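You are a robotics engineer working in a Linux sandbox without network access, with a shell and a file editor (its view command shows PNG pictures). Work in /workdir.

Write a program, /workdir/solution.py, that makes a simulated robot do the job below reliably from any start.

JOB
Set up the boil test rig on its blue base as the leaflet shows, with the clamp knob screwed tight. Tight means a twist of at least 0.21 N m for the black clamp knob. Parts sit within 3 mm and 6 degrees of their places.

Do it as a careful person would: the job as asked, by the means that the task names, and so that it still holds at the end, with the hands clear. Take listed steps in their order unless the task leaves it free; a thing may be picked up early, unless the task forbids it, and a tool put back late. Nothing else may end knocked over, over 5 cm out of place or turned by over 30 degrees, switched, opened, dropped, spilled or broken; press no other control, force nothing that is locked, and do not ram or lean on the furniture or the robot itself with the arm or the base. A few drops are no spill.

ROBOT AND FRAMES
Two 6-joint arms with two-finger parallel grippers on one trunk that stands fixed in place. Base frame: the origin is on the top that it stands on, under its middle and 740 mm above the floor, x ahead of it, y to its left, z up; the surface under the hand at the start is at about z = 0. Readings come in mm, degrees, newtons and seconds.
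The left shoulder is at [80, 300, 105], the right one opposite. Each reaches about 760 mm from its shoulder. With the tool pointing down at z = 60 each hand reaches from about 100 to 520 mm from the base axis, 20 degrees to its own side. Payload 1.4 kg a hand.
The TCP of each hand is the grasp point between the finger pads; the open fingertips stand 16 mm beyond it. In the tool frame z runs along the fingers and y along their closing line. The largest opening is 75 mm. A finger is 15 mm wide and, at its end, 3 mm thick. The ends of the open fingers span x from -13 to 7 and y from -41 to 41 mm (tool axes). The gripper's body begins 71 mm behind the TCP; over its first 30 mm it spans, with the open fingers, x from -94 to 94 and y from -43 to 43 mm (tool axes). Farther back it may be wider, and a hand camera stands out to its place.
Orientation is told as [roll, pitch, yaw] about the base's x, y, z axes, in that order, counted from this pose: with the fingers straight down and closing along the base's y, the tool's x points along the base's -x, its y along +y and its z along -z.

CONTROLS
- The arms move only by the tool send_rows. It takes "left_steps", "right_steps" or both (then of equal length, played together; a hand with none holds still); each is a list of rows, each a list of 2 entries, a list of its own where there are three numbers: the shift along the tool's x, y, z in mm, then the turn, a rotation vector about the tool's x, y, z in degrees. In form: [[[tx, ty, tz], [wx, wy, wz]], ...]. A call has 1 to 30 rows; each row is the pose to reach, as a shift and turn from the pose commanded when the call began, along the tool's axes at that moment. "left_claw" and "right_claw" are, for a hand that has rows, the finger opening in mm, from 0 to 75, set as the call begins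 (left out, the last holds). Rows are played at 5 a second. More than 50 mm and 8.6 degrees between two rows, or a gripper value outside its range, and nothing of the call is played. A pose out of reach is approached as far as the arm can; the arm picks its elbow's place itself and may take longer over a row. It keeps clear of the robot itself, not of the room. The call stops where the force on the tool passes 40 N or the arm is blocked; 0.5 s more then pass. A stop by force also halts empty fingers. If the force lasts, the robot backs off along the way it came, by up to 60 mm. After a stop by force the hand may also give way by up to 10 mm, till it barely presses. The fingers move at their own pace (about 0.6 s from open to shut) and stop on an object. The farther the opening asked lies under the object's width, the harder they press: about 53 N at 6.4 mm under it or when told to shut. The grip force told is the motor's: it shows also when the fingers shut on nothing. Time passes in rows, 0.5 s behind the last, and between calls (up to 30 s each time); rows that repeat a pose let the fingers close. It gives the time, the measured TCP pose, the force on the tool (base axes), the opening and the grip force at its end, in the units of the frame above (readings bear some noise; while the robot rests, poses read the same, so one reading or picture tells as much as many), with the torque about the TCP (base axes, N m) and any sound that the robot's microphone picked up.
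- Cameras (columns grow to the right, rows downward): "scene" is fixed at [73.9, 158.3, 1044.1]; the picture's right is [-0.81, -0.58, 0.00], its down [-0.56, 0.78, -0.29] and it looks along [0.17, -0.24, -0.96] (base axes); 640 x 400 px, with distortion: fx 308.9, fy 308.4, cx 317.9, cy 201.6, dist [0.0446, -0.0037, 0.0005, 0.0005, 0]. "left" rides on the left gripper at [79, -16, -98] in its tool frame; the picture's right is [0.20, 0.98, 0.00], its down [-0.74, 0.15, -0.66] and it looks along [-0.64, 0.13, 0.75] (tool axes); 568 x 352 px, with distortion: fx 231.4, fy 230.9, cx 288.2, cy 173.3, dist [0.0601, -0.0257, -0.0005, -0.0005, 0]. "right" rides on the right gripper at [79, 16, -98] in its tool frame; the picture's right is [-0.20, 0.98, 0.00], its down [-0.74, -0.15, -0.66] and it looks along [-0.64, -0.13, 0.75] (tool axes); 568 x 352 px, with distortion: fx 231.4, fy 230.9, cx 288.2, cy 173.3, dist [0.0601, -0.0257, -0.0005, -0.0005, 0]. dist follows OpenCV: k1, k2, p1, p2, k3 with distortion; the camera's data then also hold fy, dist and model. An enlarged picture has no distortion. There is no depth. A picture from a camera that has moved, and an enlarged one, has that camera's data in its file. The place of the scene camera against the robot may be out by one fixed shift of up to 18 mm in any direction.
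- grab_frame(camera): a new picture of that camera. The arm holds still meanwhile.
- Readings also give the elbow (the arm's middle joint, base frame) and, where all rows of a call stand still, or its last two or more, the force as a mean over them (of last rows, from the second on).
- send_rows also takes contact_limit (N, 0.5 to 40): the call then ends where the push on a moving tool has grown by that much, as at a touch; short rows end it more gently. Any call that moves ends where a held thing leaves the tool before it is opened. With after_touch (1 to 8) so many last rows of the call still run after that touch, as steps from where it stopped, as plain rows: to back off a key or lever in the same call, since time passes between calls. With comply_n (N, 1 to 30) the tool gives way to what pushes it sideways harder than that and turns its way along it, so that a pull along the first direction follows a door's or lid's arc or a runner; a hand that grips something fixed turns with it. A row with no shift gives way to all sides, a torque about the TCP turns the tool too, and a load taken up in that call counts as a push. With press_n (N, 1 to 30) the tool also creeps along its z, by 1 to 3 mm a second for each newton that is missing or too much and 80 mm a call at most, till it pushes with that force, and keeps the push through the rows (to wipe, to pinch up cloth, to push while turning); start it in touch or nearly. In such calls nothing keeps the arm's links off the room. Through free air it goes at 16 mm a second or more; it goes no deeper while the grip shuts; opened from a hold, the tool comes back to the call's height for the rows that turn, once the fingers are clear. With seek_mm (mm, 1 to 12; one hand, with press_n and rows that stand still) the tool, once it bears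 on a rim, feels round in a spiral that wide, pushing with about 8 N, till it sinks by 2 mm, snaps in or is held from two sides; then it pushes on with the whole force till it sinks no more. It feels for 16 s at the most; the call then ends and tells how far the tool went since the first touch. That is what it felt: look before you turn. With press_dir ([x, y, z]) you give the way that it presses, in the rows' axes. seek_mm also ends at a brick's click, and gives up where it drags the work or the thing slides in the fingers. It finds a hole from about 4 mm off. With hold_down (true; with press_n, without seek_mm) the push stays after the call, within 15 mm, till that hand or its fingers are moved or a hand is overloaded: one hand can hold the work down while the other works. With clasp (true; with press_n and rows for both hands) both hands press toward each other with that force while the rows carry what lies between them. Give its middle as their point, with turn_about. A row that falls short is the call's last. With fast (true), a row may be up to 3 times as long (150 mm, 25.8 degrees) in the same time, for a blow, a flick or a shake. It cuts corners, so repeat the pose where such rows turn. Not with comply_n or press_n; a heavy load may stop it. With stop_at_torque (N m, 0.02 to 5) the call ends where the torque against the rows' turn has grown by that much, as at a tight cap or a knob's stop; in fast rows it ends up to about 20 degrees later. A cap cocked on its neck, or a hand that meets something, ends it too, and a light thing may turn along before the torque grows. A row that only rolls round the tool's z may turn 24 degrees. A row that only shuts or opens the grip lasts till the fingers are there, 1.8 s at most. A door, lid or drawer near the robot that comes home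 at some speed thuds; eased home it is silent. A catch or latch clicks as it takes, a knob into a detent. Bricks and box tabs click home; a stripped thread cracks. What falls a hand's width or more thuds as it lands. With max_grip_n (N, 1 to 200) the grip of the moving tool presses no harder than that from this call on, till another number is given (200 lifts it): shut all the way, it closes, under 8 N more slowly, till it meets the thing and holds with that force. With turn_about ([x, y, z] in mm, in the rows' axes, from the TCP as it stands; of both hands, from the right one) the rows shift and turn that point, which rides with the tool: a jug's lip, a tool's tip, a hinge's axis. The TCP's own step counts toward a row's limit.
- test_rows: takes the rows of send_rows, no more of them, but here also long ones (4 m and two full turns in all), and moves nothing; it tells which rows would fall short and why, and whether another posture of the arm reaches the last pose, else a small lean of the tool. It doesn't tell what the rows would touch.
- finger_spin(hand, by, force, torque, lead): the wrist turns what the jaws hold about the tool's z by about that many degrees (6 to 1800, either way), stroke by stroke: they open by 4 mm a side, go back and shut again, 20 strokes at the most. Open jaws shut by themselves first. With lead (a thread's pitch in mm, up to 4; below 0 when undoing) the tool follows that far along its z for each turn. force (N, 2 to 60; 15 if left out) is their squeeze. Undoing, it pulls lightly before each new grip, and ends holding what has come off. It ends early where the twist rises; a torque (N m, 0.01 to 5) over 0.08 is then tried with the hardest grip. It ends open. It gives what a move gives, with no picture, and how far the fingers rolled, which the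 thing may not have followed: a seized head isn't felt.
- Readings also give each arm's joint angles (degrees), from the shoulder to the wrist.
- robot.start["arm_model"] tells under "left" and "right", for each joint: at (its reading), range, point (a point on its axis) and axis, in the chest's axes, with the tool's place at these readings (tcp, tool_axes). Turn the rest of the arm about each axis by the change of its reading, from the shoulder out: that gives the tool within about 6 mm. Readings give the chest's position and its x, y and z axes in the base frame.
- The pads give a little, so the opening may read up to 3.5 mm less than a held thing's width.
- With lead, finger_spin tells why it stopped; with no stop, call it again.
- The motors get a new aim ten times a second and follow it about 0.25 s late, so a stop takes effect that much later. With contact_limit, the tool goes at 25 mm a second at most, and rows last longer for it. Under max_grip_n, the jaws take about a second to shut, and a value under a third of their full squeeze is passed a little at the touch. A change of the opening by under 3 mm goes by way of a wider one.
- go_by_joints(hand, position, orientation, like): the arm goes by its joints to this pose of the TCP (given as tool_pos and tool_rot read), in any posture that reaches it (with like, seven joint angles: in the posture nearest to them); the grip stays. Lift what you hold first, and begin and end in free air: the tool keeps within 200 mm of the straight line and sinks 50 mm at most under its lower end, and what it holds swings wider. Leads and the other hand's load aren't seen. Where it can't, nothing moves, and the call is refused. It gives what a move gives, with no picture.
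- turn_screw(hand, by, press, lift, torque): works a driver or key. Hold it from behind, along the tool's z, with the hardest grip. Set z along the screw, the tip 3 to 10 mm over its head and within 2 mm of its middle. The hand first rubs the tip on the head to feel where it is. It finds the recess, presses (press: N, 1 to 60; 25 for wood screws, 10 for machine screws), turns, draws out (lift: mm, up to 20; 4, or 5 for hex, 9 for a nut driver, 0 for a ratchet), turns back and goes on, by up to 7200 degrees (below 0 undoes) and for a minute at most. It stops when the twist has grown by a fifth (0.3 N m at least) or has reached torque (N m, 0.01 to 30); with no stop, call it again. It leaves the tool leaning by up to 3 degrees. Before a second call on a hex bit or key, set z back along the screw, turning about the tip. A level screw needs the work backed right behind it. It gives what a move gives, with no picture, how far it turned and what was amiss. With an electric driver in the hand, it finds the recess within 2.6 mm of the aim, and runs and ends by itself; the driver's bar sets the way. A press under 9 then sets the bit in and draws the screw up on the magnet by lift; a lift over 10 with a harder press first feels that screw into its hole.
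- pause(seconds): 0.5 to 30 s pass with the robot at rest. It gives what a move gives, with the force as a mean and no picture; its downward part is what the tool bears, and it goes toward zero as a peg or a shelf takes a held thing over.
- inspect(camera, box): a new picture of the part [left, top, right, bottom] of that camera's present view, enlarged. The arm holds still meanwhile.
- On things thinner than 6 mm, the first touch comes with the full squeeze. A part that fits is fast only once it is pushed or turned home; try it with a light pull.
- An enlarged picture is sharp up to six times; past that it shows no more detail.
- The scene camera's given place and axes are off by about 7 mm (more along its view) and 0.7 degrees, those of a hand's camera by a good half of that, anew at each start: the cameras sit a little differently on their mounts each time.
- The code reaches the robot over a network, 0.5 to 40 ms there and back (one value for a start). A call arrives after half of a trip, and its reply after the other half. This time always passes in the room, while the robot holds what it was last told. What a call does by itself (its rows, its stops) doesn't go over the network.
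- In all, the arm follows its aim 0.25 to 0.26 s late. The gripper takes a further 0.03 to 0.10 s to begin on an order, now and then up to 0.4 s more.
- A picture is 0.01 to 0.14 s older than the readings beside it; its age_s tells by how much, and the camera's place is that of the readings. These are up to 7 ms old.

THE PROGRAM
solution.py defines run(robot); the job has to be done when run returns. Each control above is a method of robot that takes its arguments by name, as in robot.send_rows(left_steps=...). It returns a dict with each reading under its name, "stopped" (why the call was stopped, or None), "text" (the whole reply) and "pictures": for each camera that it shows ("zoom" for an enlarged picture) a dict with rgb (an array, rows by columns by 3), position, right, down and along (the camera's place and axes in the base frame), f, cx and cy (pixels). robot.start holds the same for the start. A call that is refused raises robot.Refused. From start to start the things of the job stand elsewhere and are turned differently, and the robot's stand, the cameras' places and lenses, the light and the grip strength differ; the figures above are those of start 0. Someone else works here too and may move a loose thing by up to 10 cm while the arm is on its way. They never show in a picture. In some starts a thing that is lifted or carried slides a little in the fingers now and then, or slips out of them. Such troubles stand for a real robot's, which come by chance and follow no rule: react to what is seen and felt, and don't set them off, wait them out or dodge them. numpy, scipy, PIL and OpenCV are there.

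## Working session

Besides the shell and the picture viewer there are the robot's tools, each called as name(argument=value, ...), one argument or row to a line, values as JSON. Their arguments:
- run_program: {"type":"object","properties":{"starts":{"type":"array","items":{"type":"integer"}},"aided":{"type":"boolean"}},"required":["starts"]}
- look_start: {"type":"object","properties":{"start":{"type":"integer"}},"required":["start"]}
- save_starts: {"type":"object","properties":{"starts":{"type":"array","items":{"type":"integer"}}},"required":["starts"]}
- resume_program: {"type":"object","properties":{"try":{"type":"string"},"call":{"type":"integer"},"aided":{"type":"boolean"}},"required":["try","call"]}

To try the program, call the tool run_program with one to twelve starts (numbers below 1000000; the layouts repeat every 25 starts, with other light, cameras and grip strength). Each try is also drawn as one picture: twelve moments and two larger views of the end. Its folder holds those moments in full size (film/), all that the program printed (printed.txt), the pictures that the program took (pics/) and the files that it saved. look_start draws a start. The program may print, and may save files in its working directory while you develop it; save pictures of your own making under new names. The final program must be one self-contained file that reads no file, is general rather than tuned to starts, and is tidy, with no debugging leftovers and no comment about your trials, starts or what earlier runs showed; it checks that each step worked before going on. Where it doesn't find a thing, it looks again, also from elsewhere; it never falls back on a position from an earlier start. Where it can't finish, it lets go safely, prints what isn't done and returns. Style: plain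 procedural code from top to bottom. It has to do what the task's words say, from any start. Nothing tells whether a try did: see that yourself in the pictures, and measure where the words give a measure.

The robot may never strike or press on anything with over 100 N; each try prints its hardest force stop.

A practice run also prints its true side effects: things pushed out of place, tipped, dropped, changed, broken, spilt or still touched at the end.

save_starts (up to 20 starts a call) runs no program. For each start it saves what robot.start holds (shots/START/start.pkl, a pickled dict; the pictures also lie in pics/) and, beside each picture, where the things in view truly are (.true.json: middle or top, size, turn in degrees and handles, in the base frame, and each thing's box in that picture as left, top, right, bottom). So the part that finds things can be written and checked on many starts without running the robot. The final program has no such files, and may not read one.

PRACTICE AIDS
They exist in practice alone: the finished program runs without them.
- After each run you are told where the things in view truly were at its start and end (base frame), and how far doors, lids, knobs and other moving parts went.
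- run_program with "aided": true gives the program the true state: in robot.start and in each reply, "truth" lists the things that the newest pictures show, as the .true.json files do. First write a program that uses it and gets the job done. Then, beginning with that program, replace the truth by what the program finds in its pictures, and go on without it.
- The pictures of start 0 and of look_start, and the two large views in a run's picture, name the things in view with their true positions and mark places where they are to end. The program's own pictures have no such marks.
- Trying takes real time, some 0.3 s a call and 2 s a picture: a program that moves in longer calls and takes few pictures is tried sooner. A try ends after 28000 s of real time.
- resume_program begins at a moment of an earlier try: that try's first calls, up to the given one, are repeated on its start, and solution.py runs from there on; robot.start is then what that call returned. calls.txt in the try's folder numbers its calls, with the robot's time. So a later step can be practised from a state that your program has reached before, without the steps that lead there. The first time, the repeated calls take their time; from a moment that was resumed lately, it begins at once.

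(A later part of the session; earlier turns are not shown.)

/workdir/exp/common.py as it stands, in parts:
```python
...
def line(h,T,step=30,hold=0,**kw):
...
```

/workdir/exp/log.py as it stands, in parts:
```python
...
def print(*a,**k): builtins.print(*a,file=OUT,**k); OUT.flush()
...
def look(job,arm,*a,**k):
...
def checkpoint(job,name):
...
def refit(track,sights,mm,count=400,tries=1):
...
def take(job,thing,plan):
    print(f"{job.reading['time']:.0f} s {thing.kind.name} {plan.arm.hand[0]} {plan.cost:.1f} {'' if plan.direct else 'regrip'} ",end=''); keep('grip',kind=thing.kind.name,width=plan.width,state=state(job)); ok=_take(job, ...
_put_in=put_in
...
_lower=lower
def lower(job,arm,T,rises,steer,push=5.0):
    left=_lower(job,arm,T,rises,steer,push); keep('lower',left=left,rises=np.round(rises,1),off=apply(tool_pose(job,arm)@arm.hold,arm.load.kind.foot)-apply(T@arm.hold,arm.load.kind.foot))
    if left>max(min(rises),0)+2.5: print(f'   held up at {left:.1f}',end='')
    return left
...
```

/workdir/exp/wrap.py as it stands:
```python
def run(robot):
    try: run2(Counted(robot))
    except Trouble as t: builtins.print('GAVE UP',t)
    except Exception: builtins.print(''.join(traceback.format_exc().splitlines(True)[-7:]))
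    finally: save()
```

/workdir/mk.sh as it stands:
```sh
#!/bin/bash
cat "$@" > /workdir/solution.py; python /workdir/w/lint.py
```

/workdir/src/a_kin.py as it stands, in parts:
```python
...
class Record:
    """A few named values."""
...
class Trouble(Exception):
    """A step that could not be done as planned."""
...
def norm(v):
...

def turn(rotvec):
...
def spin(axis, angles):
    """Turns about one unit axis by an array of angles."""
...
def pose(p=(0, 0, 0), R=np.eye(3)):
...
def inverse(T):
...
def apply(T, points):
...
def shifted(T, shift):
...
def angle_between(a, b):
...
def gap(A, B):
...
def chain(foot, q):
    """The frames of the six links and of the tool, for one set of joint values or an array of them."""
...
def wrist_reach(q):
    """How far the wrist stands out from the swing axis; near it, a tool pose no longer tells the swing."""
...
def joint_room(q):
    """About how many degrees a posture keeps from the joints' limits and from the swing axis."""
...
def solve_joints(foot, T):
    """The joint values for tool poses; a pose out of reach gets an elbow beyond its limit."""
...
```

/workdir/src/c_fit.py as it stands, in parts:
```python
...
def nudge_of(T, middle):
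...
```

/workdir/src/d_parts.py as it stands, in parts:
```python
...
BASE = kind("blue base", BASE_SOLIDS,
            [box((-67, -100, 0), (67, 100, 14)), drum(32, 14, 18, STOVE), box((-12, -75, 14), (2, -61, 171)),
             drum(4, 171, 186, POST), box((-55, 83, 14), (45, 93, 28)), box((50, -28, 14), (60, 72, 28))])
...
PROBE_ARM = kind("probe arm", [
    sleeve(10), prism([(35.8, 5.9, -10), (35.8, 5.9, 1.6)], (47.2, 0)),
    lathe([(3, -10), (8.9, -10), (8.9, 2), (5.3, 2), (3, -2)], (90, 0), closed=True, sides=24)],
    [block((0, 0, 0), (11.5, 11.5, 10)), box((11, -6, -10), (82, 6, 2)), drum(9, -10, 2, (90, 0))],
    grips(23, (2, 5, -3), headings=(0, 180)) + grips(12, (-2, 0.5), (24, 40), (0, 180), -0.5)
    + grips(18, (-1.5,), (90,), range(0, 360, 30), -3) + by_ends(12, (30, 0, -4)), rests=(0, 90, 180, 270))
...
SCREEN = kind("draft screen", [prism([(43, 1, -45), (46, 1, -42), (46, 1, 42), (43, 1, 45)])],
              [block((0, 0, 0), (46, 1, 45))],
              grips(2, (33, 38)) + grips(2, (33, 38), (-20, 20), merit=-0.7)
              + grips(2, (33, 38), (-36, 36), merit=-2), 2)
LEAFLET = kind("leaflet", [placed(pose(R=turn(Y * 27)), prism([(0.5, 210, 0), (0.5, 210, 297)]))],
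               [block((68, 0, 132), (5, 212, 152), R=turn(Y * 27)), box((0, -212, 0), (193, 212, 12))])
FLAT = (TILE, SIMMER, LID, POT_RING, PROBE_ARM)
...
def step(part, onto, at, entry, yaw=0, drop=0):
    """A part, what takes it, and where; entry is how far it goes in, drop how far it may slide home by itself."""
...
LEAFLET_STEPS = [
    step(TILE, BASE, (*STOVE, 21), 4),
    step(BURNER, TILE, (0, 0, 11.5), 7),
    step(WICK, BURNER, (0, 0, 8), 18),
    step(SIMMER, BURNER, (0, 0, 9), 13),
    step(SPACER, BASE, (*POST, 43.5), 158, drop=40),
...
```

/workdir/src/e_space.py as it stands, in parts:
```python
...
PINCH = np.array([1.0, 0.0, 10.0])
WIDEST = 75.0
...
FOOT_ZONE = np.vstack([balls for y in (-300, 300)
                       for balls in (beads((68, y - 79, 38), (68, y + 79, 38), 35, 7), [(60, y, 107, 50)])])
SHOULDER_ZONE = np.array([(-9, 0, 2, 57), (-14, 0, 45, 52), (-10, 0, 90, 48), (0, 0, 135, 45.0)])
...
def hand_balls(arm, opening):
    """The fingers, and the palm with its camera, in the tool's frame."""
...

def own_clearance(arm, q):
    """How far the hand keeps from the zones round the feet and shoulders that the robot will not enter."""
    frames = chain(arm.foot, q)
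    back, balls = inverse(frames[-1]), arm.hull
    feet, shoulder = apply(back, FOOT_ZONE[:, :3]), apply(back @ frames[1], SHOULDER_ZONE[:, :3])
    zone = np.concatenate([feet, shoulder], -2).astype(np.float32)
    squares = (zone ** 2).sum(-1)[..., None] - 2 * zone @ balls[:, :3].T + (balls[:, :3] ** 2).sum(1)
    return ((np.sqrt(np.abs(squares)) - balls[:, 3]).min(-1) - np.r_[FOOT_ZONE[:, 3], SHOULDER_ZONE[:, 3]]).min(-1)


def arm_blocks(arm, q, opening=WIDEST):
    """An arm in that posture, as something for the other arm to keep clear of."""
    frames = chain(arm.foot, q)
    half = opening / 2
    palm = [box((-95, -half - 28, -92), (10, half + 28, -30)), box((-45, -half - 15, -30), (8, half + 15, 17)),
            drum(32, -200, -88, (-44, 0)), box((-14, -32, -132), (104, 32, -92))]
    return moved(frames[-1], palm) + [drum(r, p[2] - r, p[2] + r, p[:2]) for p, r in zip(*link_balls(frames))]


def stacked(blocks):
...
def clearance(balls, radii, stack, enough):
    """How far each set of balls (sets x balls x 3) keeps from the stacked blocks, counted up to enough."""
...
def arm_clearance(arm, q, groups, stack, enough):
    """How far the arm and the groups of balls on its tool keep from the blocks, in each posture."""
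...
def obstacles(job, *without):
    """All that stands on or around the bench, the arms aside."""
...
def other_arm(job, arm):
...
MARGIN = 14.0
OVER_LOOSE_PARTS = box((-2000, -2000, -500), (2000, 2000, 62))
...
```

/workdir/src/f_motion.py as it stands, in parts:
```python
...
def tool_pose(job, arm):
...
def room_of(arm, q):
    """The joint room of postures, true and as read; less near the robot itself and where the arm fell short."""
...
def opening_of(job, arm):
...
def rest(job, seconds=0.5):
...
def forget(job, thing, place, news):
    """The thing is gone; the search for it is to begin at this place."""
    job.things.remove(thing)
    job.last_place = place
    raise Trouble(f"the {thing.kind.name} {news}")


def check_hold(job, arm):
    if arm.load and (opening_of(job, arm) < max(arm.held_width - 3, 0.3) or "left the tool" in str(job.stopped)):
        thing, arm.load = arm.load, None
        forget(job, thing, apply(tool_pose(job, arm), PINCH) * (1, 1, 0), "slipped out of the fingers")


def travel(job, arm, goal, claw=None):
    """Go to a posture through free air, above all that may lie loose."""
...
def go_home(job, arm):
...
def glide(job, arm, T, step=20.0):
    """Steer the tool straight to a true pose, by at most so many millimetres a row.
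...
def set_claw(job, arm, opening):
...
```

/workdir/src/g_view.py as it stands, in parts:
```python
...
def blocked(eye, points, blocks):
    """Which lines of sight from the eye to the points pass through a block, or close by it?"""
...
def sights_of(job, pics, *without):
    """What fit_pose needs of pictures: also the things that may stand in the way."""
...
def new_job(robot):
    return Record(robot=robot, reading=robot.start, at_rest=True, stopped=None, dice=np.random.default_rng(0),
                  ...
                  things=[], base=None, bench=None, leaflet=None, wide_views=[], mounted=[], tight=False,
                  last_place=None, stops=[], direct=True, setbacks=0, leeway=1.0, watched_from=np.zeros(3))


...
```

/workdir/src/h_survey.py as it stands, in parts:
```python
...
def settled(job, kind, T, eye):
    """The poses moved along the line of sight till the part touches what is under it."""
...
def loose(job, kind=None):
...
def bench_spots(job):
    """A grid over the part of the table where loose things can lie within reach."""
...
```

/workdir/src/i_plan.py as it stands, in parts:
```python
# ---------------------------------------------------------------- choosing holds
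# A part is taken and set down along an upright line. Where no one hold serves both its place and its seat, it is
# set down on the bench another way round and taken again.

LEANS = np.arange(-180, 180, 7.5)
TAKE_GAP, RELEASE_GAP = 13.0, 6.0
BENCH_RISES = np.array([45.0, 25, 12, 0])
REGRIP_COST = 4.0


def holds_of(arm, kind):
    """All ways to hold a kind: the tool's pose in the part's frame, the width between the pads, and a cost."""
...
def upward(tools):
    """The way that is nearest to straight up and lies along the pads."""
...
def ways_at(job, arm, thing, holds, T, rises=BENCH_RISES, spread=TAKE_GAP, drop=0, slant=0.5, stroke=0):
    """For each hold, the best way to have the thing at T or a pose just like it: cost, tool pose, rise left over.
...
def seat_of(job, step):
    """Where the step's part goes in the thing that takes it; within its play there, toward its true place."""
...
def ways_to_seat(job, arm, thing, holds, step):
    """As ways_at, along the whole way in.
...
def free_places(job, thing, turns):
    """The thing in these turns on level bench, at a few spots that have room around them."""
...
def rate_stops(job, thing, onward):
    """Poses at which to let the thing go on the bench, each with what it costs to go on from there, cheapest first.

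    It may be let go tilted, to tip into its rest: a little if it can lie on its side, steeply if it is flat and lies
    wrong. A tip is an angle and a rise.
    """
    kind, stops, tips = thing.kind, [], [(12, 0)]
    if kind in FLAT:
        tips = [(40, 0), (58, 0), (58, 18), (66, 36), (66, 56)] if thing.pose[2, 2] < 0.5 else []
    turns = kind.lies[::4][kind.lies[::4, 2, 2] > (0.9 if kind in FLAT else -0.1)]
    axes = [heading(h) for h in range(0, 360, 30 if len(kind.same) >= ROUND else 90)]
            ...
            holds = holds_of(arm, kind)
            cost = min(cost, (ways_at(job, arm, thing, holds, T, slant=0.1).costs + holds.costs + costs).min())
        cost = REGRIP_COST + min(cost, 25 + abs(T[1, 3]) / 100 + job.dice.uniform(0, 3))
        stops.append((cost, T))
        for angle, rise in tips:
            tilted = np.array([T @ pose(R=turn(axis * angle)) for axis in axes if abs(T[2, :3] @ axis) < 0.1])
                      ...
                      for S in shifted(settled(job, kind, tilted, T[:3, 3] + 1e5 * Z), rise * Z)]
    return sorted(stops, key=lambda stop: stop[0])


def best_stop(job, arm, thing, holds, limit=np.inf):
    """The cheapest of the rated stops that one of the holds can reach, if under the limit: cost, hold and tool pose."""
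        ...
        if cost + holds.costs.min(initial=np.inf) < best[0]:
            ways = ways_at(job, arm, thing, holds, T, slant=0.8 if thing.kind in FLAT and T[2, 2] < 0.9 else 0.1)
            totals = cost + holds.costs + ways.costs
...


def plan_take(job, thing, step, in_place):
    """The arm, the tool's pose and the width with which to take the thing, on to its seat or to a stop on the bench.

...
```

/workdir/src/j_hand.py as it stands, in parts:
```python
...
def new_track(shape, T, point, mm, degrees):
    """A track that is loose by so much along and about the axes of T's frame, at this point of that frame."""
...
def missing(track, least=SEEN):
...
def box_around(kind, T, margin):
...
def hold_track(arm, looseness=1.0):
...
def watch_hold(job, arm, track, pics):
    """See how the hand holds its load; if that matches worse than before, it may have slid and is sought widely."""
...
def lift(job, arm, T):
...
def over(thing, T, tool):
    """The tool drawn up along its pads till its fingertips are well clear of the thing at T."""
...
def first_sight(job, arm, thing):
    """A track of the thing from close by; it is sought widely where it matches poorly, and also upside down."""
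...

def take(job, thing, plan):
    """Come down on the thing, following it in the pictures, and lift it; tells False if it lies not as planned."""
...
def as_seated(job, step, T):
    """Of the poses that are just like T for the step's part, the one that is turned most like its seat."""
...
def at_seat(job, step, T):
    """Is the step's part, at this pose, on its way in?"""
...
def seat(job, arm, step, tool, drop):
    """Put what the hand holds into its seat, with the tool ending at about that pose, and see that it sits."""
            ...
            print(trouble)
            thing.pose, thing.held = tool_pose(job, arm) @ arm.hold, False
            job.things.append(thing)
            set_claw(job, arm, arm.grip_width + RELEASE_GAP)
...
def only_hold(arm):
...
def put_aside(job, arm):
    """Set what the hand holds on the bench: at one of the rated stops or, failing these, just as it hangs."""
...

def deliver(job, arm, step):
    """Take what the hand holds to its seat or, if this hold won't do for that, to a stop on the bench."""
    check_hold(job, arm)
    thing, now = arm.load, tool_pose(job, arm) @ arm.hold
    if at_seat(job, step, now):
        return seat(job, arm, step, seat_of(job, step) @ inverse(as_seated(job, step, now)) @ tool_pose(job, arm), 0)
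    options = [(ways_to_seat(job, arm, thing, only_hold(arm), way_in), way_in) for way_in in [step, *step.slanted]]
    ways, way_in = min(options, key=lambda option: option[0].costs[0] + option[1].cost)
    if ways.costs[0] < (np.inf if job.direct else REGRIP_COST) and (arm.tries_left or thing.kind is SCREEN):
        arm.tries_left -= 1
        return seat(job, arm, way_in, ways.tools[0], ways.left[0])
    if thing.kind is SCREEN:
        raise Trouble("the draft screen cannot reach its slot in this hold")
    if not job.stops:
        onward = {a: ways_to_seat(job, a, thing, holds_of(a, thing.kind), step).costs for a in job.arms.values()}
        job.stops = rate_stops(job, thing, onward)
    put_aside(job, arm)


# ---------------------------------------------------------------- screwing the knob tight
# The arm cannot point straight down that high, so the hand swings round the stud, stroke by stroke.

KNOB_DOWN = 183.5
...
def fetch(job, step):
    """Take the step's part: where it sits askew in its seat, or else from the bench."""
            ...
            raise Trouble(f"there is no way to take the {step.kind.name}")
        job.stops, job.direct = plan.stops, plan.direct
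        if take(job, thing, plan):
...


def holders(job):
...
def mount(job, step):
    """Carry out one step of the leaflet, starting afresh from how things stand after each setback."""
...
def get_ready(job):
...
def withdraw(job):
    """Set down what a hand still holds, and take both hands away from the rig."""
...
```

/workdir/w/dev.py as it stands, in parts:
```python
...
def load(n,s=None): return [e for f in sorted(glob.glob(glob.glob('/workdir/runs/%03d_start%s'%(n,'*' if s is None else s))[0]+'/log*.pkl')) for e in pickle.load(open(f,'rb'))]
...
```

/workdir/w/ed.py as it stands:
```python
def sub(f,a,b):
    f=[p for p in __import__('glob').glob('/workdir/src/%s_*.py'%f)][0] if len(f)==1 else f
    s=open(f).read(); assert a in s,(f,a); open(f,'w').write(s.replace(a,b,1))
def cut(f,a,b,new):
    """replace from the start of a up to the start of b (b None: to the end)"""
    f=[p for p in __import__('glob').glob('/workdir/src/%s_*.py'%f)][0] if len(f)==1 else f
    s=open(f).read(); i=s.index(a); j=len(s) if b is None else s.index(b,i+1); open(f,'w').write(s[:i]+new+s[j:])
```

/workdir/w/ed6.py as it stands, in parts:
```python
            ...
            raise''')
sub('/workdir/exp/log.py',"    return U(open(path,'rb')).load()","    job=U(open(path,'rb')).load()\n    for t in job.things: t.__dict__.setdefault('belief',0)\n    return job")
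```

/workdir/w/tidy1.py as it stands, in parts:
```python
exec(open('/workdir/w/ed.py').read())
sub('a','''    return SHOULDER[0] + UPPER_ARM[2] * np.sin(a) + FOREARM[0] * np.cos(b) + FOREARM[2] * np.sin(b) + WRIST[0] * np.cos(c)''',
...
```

View /workdir/w/a.png

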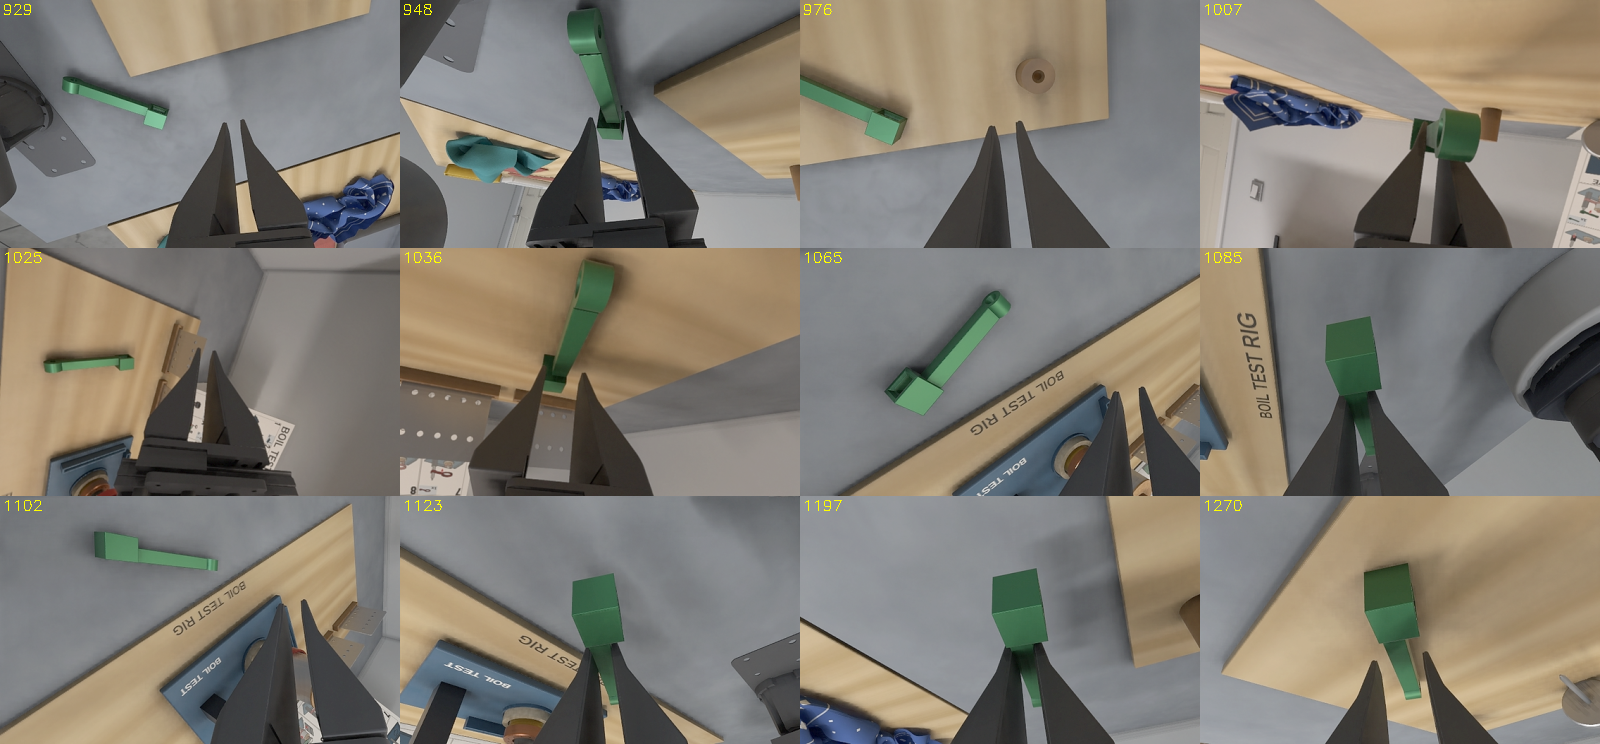

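```bash
cd /workdir/w; cat > v72.py <<'E'
exec(open('dev.py').read())
def restore(path,robot=None):
    KK={k.name:k for k in [BASE,LEAFLET]+[st.kind for st in LEAFLET_STEPS]}
    class U(pickle.Unpickler):
        def persistent_load(s,p): return robot if p=='robot' else [] if p=='none' else KK[p]
        def find_class(s,m,n): return Record if n=='SimpleNamespace' else super().find_class(m,n)
    return U(open(path,'rb')).load()
if __name__=='__main__':
  job=restore(glob.glob('/workdir/runs/039_start130/ck_10_*')[0]); st=LEAFLET_STEPS[10]; job.setbacks=2
  th=loose(job,PROBE_ARM)[0]
  for xy,yaw in (((264,395),0),((300,-130),70),((130,-30),100)):
    R=turn(Z*yaw)@turn(X*90); c=np.array([*xy,20.]); th.pose=settled(job,PROBE_ARM,pose(c-R@PROBE_ARM.middle,R),c+1e5*Z)
    t0=time.time(); p=plan_take(job,th,st,False); G=inverse(th.pose)@p.tool
    c,k,tool=best_stop(job,p.arm,th,Record(tools=G[None],widths=np.array([p.width]),costs=np.zeros(1)))
    T=tool@inverse(G); print(p.arm.hand,p.cost,p.direct,'stop cost',c,'tilt',angle_between(T[:3,2],Z),'low',apply(T,PROBE_ARM.skin)[:,2].min(),T[:3,3],'tool z',tool[:3,2],'y',tool[:3,1],time.time()-t0)
E
python v72.py; cd ..; for d in runs/03[2-9]_*; do [ -f $d/out.txt ] && grep -h "left the tool\|slipped" $d/out.txt | grep -o "^[0-9]* s [a-z ]* [lr] [0-9.]*\|STOP [0-9.]* \[[^]]*\] stopped in row [0-9]*\|the [a-z ]* slipped" | tr '\n' ' ' | sed "s/^/${d:5} /; s/stopped in //g; s/'//g; s/$/\n/"; done | cut -c1-420; python w/sheet.py 040_start159 1640 1781 1 8
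```

```text
left 16.358502387767345 False stop cost 11.734146873700897 tilt 58.00000000000001 low 27.0 [ 321.27 -119.52   40.29] tool z [ 0.13 -0.53 -0.84] y [ 0.    0.85 -0.53] 12.498974084854126
right 15.89933330429878 False stop cost 11.500813540367563 tilt 57.99999999999999 low 27.000000000000007 [ 327.13 -166.39   40.29] tool z [ 0.58 -0.23 -0.78] y [-0.42  0.73 -0.53] 12.25702452659607
left 16.150026355142966 False stop cost 11.624761756805857 tilt 57.99999999999999 low 27.0 [ 265.   -163.25   40.29] tool z [ 0.46 -0.5  -0.73] y [ 0.85 -0.    0.53] 14.205022096633911
032_start27 263 s burner l 1.9 the burner slipped 1191 s probe arm r 3.4 STOP 1209.6 [travel, seat, deliver] row 15 the probe arm slipped 
034_start65 270 s burner l 1.5 STOP 294.5 [follow, glide, lift] row 7 the burner slipped 595 s pot ring r 6.0 STOP 629.0 [travel, set_down, put_aside] row 9 the pot ring slipped 
035_start51 225 s burner r 1.7 the burner slipped STOP 254.7 [travel, go_home, take_view] row 1 1192 s probe arm r 8.3 the probe arm slipped 
035_start70 1683 s draft screen l 4.4 STOP 1709.5 [follow, glide, lift] row 6 the draft screen slipped 
035_start75 527 s spacer r 5.6 STOP 548.7 [follow, glide, lift] row 6 the spacer slipped 
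037_start100 179 s heat tile l 2.7 STOP 211.1 [travel, seat, deliver] row 11 the heat tile slipped 
037_start114 5500 s bung r 3.4 STOP 5531.6 [travel, seat, deliver] row 20 the bung slipped 5617 s probe arm r 5.7 STOP 5696.3 [follow, glide, lift] row 7 the probe arm slipped 
037_start117 193 s heat tile l 3.4 STOP 216.6 [follow, glide, lift] row 7 the heat tile slipped 
039_start132 301 s burner l 1.6 STOP 327.4 [travel, seat, deliver] row 9 the burner slipped 
039_start133 989 s probe arm r 4.2 STOP 1017.9 [travel, seat, deliver] row 28 the probe arm slipped 
039_start140 202 s heat tile l 2.6 STOP 254.3 [follow, glide, lift] row 3 
039_start144 193 s heat tile r 2.6 STOP 231.8 [travel, seat, deliver] row 10 the heat tile slipped 
51
```

View /workdir/w/a.png

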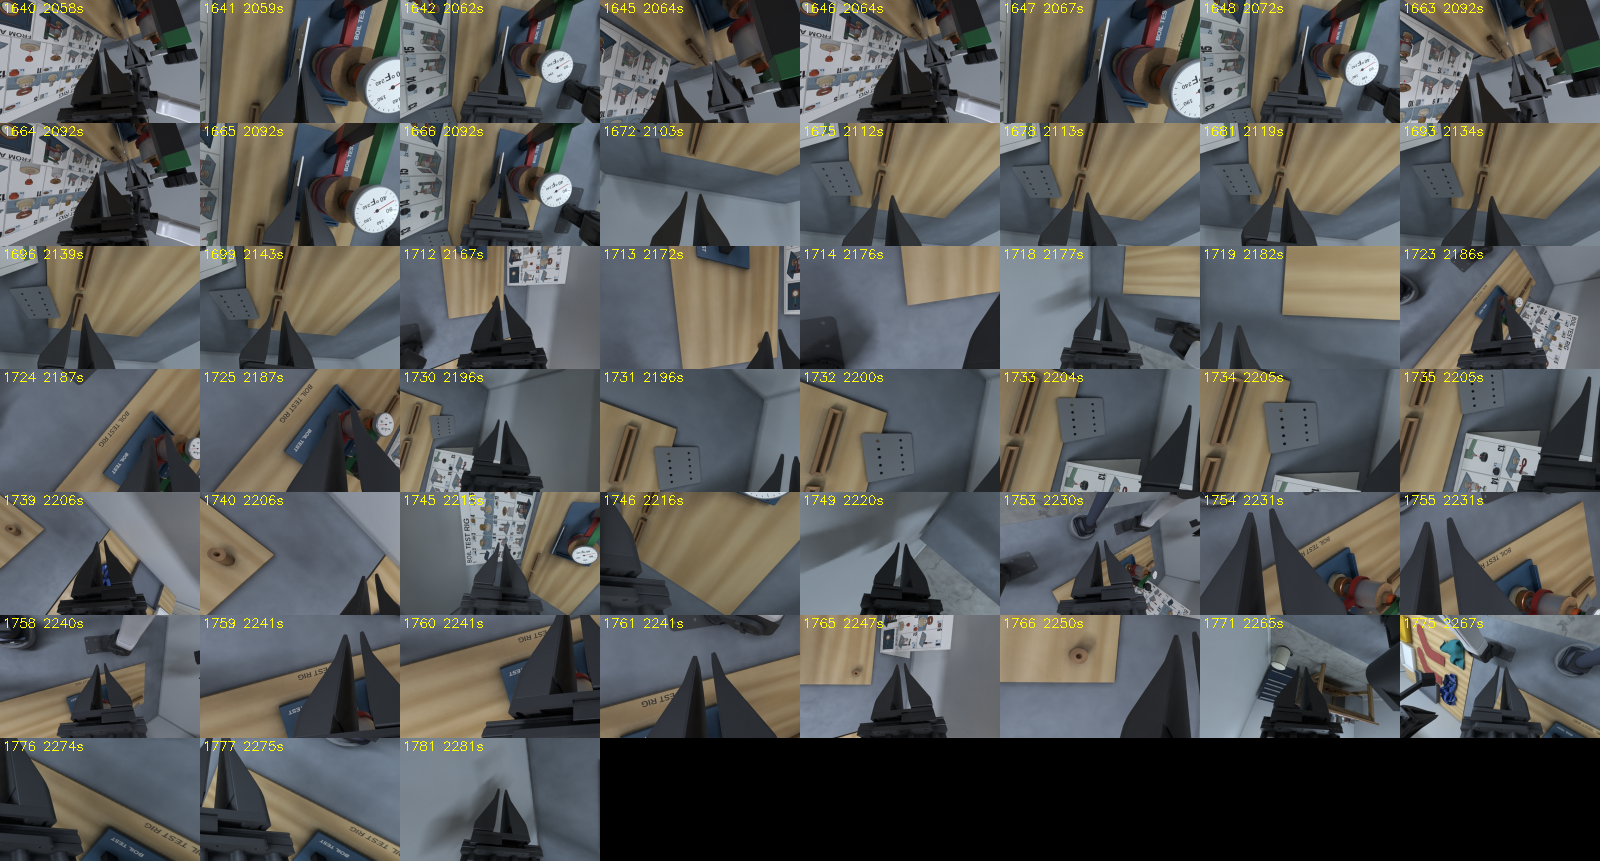

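```bash
cd /workdir; cat > w/ed2.py <<'E'
exec(open('/workdir/w/ed.py').read())
cut('e','def own_clearance(','def arm_blocks(','''def ball_gap(centres, radii, balls):
    """How far each set of balls, given by centres and radii, keeps from these other balls."""
    centres = centres.astype(np.float32)
    squares = (centres ** 2).sum(-1)[..., None] - 2 * centres @ balls[:, :3].T + (balls[:, :3] ** 2).sum(1)
    return ((np.sqrt(np.abs(squares)) - balls[:, 3]).min(-1) - radii).min(-1)


def own_clearance(arm, q):
    """How far the hand keeps from the zones round the feet and shoulders that the robot will not enter."""
    frames = chain(arm.foot, q)
    back = inverse(frames[-1])
    feet, shoulder = apply(back, FOOT_ZONE[:, :3]), apply(back @ frames[1], SHOULDER_ZONE[:, :3])
    return ball_gap(np.concatenate([feet, shoulder], -2), np.r_[FOOT_ZONE[:, 3], SHOULDER_ZONE[:, 3]], arm.hull)


''')
sub('f','''    """The thing is gone; the search for it is to begin at this place."""
    job.things.remove(thing)
    job.last_place = place
''','''    """Unless a hand has it, the thing is gone; the search for it is to begin at this place."""
    if not thing.held:
        job.things.remove(thing)
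        job.last_place = place
''')
sub('f','thing, arm.load = arm.load, None\n','thing, arm.load.held, arm.load = arm.load, False, None\n')
sub('j','''            thing.pose, thing.held = tool_pose(job, arm) @ arm.hold, False
            job.things.append(thing)''','''            thing.pose = tool_pose(job, arm) @ arm.hold
            job.things.append(thing)''')
sub('g','last_place=None, stops=[], direct=True,','last_place=None, stops=[], route=None,')
sub('i','''# A part is taken and set down along an upright line. Where no one hold serves both its place and its seat, it is
# set down on the bench another way round and taken again.
''','''# A part is taken and set down along an upright line. Where no one hold serves both its place and its seat, it is
# set down on the bench another way round and taken again; where that won't do, it is passed to the other hand.
''')
sub('i','''REGRIP_COST = 4.0
''','''REGRIP_COST = 4.0
PASS_COST = 18.0
BACKED_OFF = pose((0, 0, -50))
''')
cut('i','''    It may be let go tilted, to tip into its rest''','''    turns = kind.lies[::4]''','''    Unless it is flat, it may be let go a little tilted, to tip into its rest.
    """
    kind, stops = thing.kind, []
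''')
cut('i','''        for angle, rise in tips:''','''    return sorted(stops''','''        if kind not in FLAT:
            tilted = np.array([T @ pose(R=turn(axis * 12)) for axis in axes if abs(T[2, :3] @ axis) < 0.1])
            stops += [(cost + 1.5, S) for S in settled(job, kind, tilted, T[:3, 3] + 1e5 * Z)]
''')
sub('i','slant=0.8 if thing.kind in FLAT and T[2, 2] < 0.9 else 0.1)','slant=0.1)')
cut('i','def plan_take(',None,'''def grip_balls(arm, width):
    """The hand's balls, with the fingers both shut to that width and open around it."""
    return np.vstack([hand_balls(arm, width)[0], *hand_balls(arm, min(width + TAKE_GAP, WIDEST))]).astype(np.float32)


def second_holds(job, giver, kind, held, width, onward):
    """Holds for the other hand beside the giver's, cheapest first: cost, pose in the giver's tool frame, width.

    One from above will do even where it doesn't serve the seat, since it can set the part upright on the bench.
    """
    taker = other_arm(job, giver)
    holds, giving, found = holds_of(taker, kind), grip_balls(giver, width), []
    upright = (np.abs(holds.tools[:, 2, 1]) < 0.1) & (holds.tools[:, 2, 2] < -0.8)
    costs = holds.costs + np.minimum(onward[taker], np.where(upright, 2.5 * REGRIP_COST, np.inf))
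    for k in np.argsort(costs)[:min(np.isfinite(costs).sum(), 1200 // len(kind.same))]:
        tools, balls = inverse(held) @ kind.same @ holds.tools[k], grip_balls(taker, holds.widths[k])
        gaps = ball_gap(apply(tools, balls[:, :3]), balls[:, 3], giving)
        found += [(costs[k] + np.interp(apart, (4, 12), (6, 0)), tool, holds.widths[k])
                  for tool, apart in zip(tools, gaps) if apart > 4]
    return sorted(found, key=lambda entry: entry[0])


def ease_in_air(job, arm, tools):
    """Which of the tool poses the arm can have and back off from, with both postures and a cost for each of these."""
    q = solve_joints(arm.foot, tools[:, None] @ [np.eye(4), BACKED_OFF])
    able = np.flatnonzero((joint_room(q).min(1) > 12) & (wrist_reach(q).min(1) > 130))
    flat, stack = q[able].reshape(-1, 6), stacked([OVER_LOOSE_PARTS, *obstacles(job)])
    room = np.minimum(arm_clearance(arm, flat, hand_balls(arm, WIDEST), stack, 30) - MARGIN, room_of(arm, flat))
    costs = np.interp(room, (4, 16), (4, 0), left=np.inf) + np.interp(np.abs(flat[:, 4]), (35, 70), (0, 3))
    costs = costs.reshape(-1, 2).max(1) + np.interp(tools[able, 2, 2], (-0.5, 0.5), (0, 3))
    return able[costs < np.inf], q[able[costs < np.inf]], costs[costs < np.inf]


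def plan_pass(job, giver, kind, held, width, onward):
    """How to pass on a part so held, low and aside from the rig: the giver's posture, and the other hand's hold."""
    taker, best = other_arm(job, giver), Record(cost=np.inf)
    turns = Rotation.from_quat(job.dice.normal(size=(12000, 4))).as_matrix()
    tools = pose(job.dice.uniform((180, -260, 120), (440, 260, 340), (len(turns), 3)), turns)
    able, giving, costs = ease_in_air(job, giver, tools)
    from_rig = np.linalg.norm((tools[able, :3, 3] - job.base.pose[:3, 3])[:, :2], axis=1)
    costs += np.interp(from_rig, (80, 200), (5, 0)) + tools[able, 2, 3] / 100
    for cost, beside, grip in second_holds(job, giver, kind, held, width, onward)[:12]:
        both, taking, more = ease_in_air(job, taker, tools[able] @ beside)
        totals = cost + costs[both] + more
        for k in np.argsort(totals)[:8]:
            pair = (giver, giving[both[k]]), (taker, taking[k])
            apart = [arm_clearance(arm, q, hand_balls(arm, WIDEST), stacked(arm_blocks(other, at[0])[4:]), MARGIN)
                     for (arm, q), (other, at) in (pair, pair[::-1])]
            if totals[k] < best.cost and np.min(apart) >= MARGIN:
                best = Record(arm=taker, posture=giving[both[k], 0], beside=beside, width=grip, cost=totals[k])
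    return best


def onward_costs(job, thing, step):
    """For each arm, what each of its holds costs at the step's seat."""
    return {arm: ways_to_seat(job, arm, thing, holds_of(arm, thing.kind), step).costs for arm in job.arms.values()}


def plan_take(job, thing, step, in_place):
    """The arm, the tool's pose and the width with which to take the thing, and the route by which it goes on.

    In place, it is at its seat already and only has to be set right.
    """
    options, onward, best = [], onward_costs(job, thing, step), Record(cost=np.inf)
    for arm in job.arms.values():
        holds = holds_of(arm, thing.kind)
        taking = ways_at(job, arm, thing, holds, thing.pose)
        taking.costs += job.dice.uniform(0, min(job.setbacks, 5) / 2, len(taking.costs))
        eyes = apply(taking.tools, arm.given_mount[:3, 3]) + 20 * Z
        taking.costs += 3 * blocked(apply(thing.pose, thing.kind.middle), eyes, obstacles(job, thing))
        able = np.isfinite(taking.costs)
        usable = Record(tools=holds.tools[able], widths=holds.widths[able], costs=(holds.costs + taking.costs)[able])
        options.append((arm, taking.tools[able], usable))
        for tool, width, cost in zip(taking.tools[able], usable.widths, usable.costs + (0 if in_place else onward[arm][able])):
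            if cost < best.cost:
                best = Record(arm=arm, tool=tool, width=width, cost=cost, route="seat")
    job.stops = rate_stops(job, thing, onward) if best.cost > 2.5 * REGRIP_COST and not in_place else []
    for arm, tools, holds in options:
        cost, k, _ = best_stop(job, arm, thing, holds, best.cost)
        if k is not None:
            best = Record(arm=arm, tool=tools[k], width=holds.widths[k], cost=cost, route="bench")
    for arm, tools, holds in options:
        for k in np.argsort(holds.costs)[:12:3]:
            if PASS_COST + holds.costs[k] + 8 < best.cost and not in_place:
                passing = plan_pass(job, arm, thing.kind, holds.tools[k], holds.widths[k], onward)
                cost = PASS_COST + holds.costs[k] + passing.cost / 2
                if cost < best.cost:
                    best = Record(arm=arm, tool=tools[k], width=holds.widths[k], cost=cost, route="hand")
    best.stops, best.in_place = job.stops, in_place
    return best
''')
cut('j','def take(job, thing, plan):','def lower(','''def close_on(job, thing, plan, track, back):
    """Come up to the thing from that way back, following it in the pictures, and grip it.

    Tells False, with the fingers still open, if it lies otherwise than was planned for.
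    """
    arm, kind, tool_on_part = plan.arm, thing.kind, inverse(thing.pose) @ plan.tool
    for rise in (28, 17, 11):
        if rise < 28:
            refit(track, sights_of(job, [look(job, arm, box_around(kind, thing.pose, 12))], thing), 3, tries=3)
        if missing(track, 0.3):
            forget(job, thing, apply(thing.pose, kind.middle), "is not where it was")
        thing.pose = track.pose
        if max(np.divide(gap(thing.pose @ tool_on_part, plan.tool), (10, 10))) > 1:
            return False
        if not glide(job, arm, shifted(thing.pose @ tool_on_part, rise * back), 10.0):
            raise Trouble(f"the hand could not get to the {kind.name}")
    for rise in (7.5, 4.5, 2, 0):
        if not job.stopped and norm(job.reading[arm.hand + "_wrist_force"]) < 11:
            glide(job, arm, shifted(thing.pose @ tool_on_part, rise * back))
    if max(np.divide(gap(tool_pose(job, arm), thing.pose @ tool_on_part), (4, 3))) > 1:
        raise Trouble(f"the fingers could not get round the {kind.name}")
    set_claw(job, arm, 0)
    if opening_of(job, arm) < max(plan.width - 4.5, 0.3) or opening_of(job, arm) > plan.width + 2.5:
        set_claw(job, arm, plan.width + TAKE_GAP)
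        raise Trouble(f"the fingers missed the {kind.name}")
    arm.load, arm.grip_width, arm.held_width, thing.held = thing, plan.width, opening_of(job, arm), True
    arm.hold = inverse(tool_pose(job, arm)) @ thing.pose
    arm.hold[1, 3] -= (arm.hold @ np.append(apply(tool_on_part, PINCH), 1))[1]
    return True


def confirm_hold(job, arm):
    """Feel and see that the hand has its load; a hold that isn't seen is not to be tried at the seat."""
    check_hold(job, arm)
    pic = look(job, arm, box_around(arm.load.kind, tool_pose(job, arm) @ arm.hold, 14))
    arm.tries_left = 0 if missing(watch_hold(job, arm, hold_track(arm), [pic])) else 3


def take(job, thing, plan):
    """Come down on the thing and lift it; tells False if it lies otherwise than was planned for."""
    arm, clear = plan.arm, over(thing, thing.pose, plan.tool)
    go_home(job, other_arm(job, arm))
    travel(job, arm, solve_joints(arm.foot, clear), plan.width + TAKE_GAP)
    track = first_sight(job, arm, thing)
    try:
        if not close_on(job, thing, plan, track, upward(plan.tool)):
            return False
    finally:
        if not (arm.load and plan.in_place):
            lift(job, arm, clear)
    confirm_hold(job, arm)
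    return True


def pass_on(job, giver, plan):
    """Hold the load out to the other hand, and let go only once that has it."""
    thing, taker = giver.load, plan.arm
    go_home(job, taker)
    travel(job, giver, plan.posture)
    rest(job, 1.5)
    thing.pose, plan.tool = tool_pose(job, giver) @ giver.hold, tool_pose(job, giver) @ plan.beside
    travel(job, taker, solve_joints(taker.foot, plan.tool @ BACKED_OFF), plan.width + TAKE_GAP)
    check_hold(job, giver)
    rest(job, 1.5)
    track = new_track(thing.kind.shape, thing.pose, apply(thing.pose, thing.kind.middle), 4, 2.5)
    if not refit(track, sights_of(job, [look(job, taker, box_around(thing.kind, thing.pose, 16))], thing), 3, tries=25):
        raise Trouble(f"the other hand does not see the {thing.kind.name}")
    try:
        if not close_on(job, thing, plan, track, -plan.tool[:3, 2]):
            raise Trouble(f"the {thing.kind.name} is not held as it seemed")
        giver.load = None
        set_claw(job, giver, giver.grip_width + TAKE_GAP)
        lift(job, giver, tool_pose(job, giver) @ BACKED_OFF)
    finally:
        lift(job, taker, plan.tool @ BACKED_OFF)
    job.route, job.stops = "seat", []
    confirm_hold(job, taker)


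''')
cut('j','def deliver(job, arm, step):','''

# ---------------------------------------------------------------- screwing''','''def deliver(job, arm, step):
    """Take what the hand holds to its seat or, if this hold won't do for that, to the other hand or the bench."""
    check_hold(job, arm)
    thing, now = arm.load, tool_pose(job, arm) @ arm.hold
    if at_seat(job, step, now):
        return seat(job, arm, step, seat_of(job, step) @ inverse(as_seated(job, step, now)) @ tool_pose(job, arm), 0)
    options = [(ways_to_seat(job, arm, thing, only_hold(arm), way_in), way_in) for way_in in [step, *step.slanted]]
    ways, way_in = min(options, key=lambda option: option[0].costs[0] + option[1].cost)
    if arm.tries_left > 0 or thing.kind is SCREEN:
        if ways.costs[0] < (np.inf if job.route == "seat" else REGRIP_COST):
            arm.tries_left -= 1
            return seat(job, arm, way_in, ways.tools[0], ways.left[0])
        if job.route == "hand" or thing.kind is SCREEN:
            arm.tries_left -= 1
            plan = plan_pass(job, arm, thing.kind, inverse(arm.hold), arm.grip_width, onward_costs(job, thing, step))
            if plan.cost == np.inf:
                raise Trouble(f"there is no way to pass on the {thing.kind.name}")
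            return pass_on(job, arm, plan)
    job.stops = job.stops or rate_stops(job, thing, onward_costs(job, thing, step))
    put_aside(job, arm)
''')
sub('j','job.stops, job.direct = plan.stops, plan.direct','job.stops, job.route = plan.stops, plan.route')
sub('/workdir/exp/log.py',"{'' if plan.direct else 'regrip'}","{'' if plan.route=='seat' else plan.route}")
E
python w/ed2.py; cd w; cat > v73.py <<'E'
exec(open('v72.py').read().split("if __name__")[0])
KS={'tile':(0,180),'burner':(1,180),'simmer':(3,180),'ring':(5,180),'pot':(7,180),'lid':(8,180),'probe':(10,90),'probe2':(10,180),'thermo':(12,180),'bung':(9,180),'knob':(11,180)}
s=sys.argv[1]
for name in sys.argv[2:]:
  i,tilt=KS[name]; job=restore(glob.glob(f'/workdir/runs/039_start{s}/ck_{i}_*')[0]); st=LEAFLET_STEPS[i]; job.setbacks=1; kd=st.kind
  th=loose(job,kd)[0]; rng=np.random.default_rng(i)
  for rep in range(2):
    spots=bench_spots(job); spots=spots[(clearance(spots[:,None],[0.],stacked(obstacles(job,th)),90)>kd.radius+10)&(np.abs(spots[:,0]-300)<160)&(np.abs(spots[:,1])<420)]
    c=spots[rng.integers(len(spots))]; R=turn(Z*rng.uniform(0,360))@turn(X*tilt); th.pose=settled(job,kd,pose(c-R@kd.middle,R),c+1e5*Z)
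    t0=time.time(); p=plan_take(job,th,st,False); print(name,c[:2],'%.1f'%p.cost,'%.0fs'%(time.time()-t0),end=' ')
    if p.cost<np.inf:
      print(p.arm.hand,p.route,p.width,end=' ')
      if p.route=='hand':
        t0=time.time(); on=onward_costs(job,th,st); G=inverse(th.pose)@p.tool; m=plan_pass(job,p.arm,kd,G,p.width,on); T=chain(p.arm.foot,m.posture)[-1]
        w=ways_to_seat(job,m.arm,th,Record(tools=(G@m.beside)[None],widths=np.array([m.width])),st).costs[0]
        print('pass %.1f w%d seat %.1f'%(m.cost,m.width,w),T[:3,3].round(),T[:3,2],(T@m.beside)[:3,2],'%.0fs'%(time.time()-t0),end='')
    print(flush=True)
E
(timeout 280 python v73.py 130 tile ring lid probe thermo > o1.txt 2>&1 &); timeout 280 python v73.py 133 simmer probe2 pot burner bung > o2.txt 2>&1; sleep 5; cat o1.txt o2.txt
```

```text
tile [ 390.   -169.52] 27.7 10s left hand 56 pass 11.8 w56 seat 1.1 [371. 252. 297.] [ 0.6  -0.62 -0.5 ] [0.14 0.98 0.13] 2s
tile [ 340.   -219.52] 28.9 8s left hand 56 pass 13.7 w56 seat 1.1 [404.  75. 222.] [ 0.22 -0.85 -0.48] [ 0.33  0.94 -0.09] 1s
ring [ 315.   -119.52] 22.2 9s left hand 12 pass 6.0 w23 seat 1.5 [ 435. -227.  275.] [ 0.12 -0.95 -0.3 ] [ 0.85  0.25 -0.46] 1s
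ring [ 340.   -119.52] 24.4 8s left hand 12 pass 10.8 w23 seat 2.8 [ 432. -174.  268.] [-0.07 -0.98 -0.2 ] [ 0.47  0.77 -0.42] 1s
lid [340.   280.48] 27.5 8s left hand 58 pass 10.6 w26 seat 0.2 [428.  22. 187.] [-0.05 -0.89 -0.46] [0.66 0.75 0.01] 1s
lid [215.   205.48] 28.8 8s left hand 58 pass 11.9 w26 seat 0.2 [273. -82. 272.] [-0.01 -0.99  0.14] [ 0.33  0.84 -0.43] 1s
probe [ 340.   -194.52] 26.6 8s left hand 12 pass 5.7 w23 seat 0.7 [200. -42. 145.] [ 0.51 -0.76 -0.39] [-0.19  0.76 -0.62] 1s
probe [415.   -94.52] 29.9 8s right hand 12 pass 14.3 w18 seat inf [ 434. -253.  130.] [ 0.28  0.47 -0.84] [ 0.1  -0.77 -0.63] 1s
thermo [290.   305.48] 13.0 15s right bench 42 
thermo [ 215.   -369.52] 13.7 13s right bench 42 
simmer [ 365.   -369.61] 27.8 11s right hand 46 pass 9.0 w46 seat 0.3 [ 402. -185.  335.] [ 0.54  0.72 -0.44] [ 0.12 -0.94  0.32] 1s
simmer [165.   180.39] 28.6 10s left hand 46 pass 12.8 w46 seat 0.3 [350. -37. 300.] [ 0.1  -0.99  0.01] [ 0.2   0.88 -0.42] 1s
probe2 [ 340.   -169.61] 24.3 9s left hand 12 pass 12.8 w23 seat 1.4 [418. 230. 259.] [ 0.68 -0.73  0.08] [-0.09  0.98 -0.18] 0s
probe2 [ 440.   -419.61] 24.1 7s right hand 12 pass 10.8 w23 seat 0.7 [ 404. -101.  309.] [ 0.4   0.91 -0.  ] [ 0.01 -0.95 -0.3 ] 0s
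pot [ 440.   -419.61] 7.4 24s right bench 56 
pot [ 290.   -169.61] 7.2 29s right bench 56 
burner [240.   330.39] 13.3 43s left bench 40 
burner [ 265.   -294.61] 14.0 36s right bench 40 
bung [240.   330.39] 15.9 29s left bench 22 
bung [390.   280.39] 15.9 32s left bench 22 
```

```bash
cd /workdir
cat > exp/e20.py <<'E'
class Reached(Exception): pass
def seat_of(job,step): return job.base.pose@step.place
def seat(job,arm,step,tool,drop): raise Reached
_pass_on=pass_on
def pass_on(job,giver,plan):
    print(f"{job.reading['time']:.0f} s pass {giver.load.kind.name} to {plan.arm.hand[0]} w{plan.width} cost {plan.cost:.1f} call {job.robot.calls}",end=' '); _pass_on(job,giver,plan)
    print('ok, hold off',np.round(nudge_of(inverse(plan.arm.hold)@inverse(plan.beside)@giver.hold,plan.arm.load.kind.middle),1),plan.arm.tries_left)
def lay(job,arm,R):
    job.stops=[(0.,T) for T in free_places(job,arm.load,spin(Z,np.arange(0,360,45.))@R)]; put_aside(job,arm)
def sabotage(job,step,tilt):
    R=turn(X*tilt)
    for _ in range(6):
        try:
            if not holders(job): fetch(job,step)
            arm=holders(job)[0]; on={}
            for a in job.arms.values():
                t=R@holds_of(a,step.kind).tools[:,:3,:3]; on[a]=np.where((np.abs(t[:,2,1])<.1)&(t[:,2,2]<-.85),-20,np.inf)
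            plan=plan_pass(job,arm,step.kind,inverse(arm.hold),arm.grip_width,on)
            if plan.cost==np.inf: raise Trouble('no pass')
            pass_on(job,arm,plan); break
        except Trouble as t: print(t)
    lay(job,holders(job)[0],R)
def run2(robot):
    job=new_job(robot); get_ready(job); job.wide_views.clear(); checkpoint(job,0)
    todo=[[(10,90),(0,180),(5,180)],[(8,180),(10,270),(3,180)]][int(job.base.pose[1,3]>50)]
    for i,tilt in todo:
        st=LEAFLET_STEPS[i]; job.setbacks=0
        try:
            sabotage(job,st,tilt); print('-- laid wrong'); mount(job,st)
        except Reached: builtins.print('RIGHTED',st.kind.name,job.reading['time']); lay(job,holders(job)[0],np.eye(3))
        except Trouble as t: builtins.print('FAILED',st.kind.name,t); withdraw(job)
    withdraw(job)
E
./mk.sh src/[a-j]_*.py exp/log.py exp/wrap.py exp/e20.py
```

```text
(no output)
```

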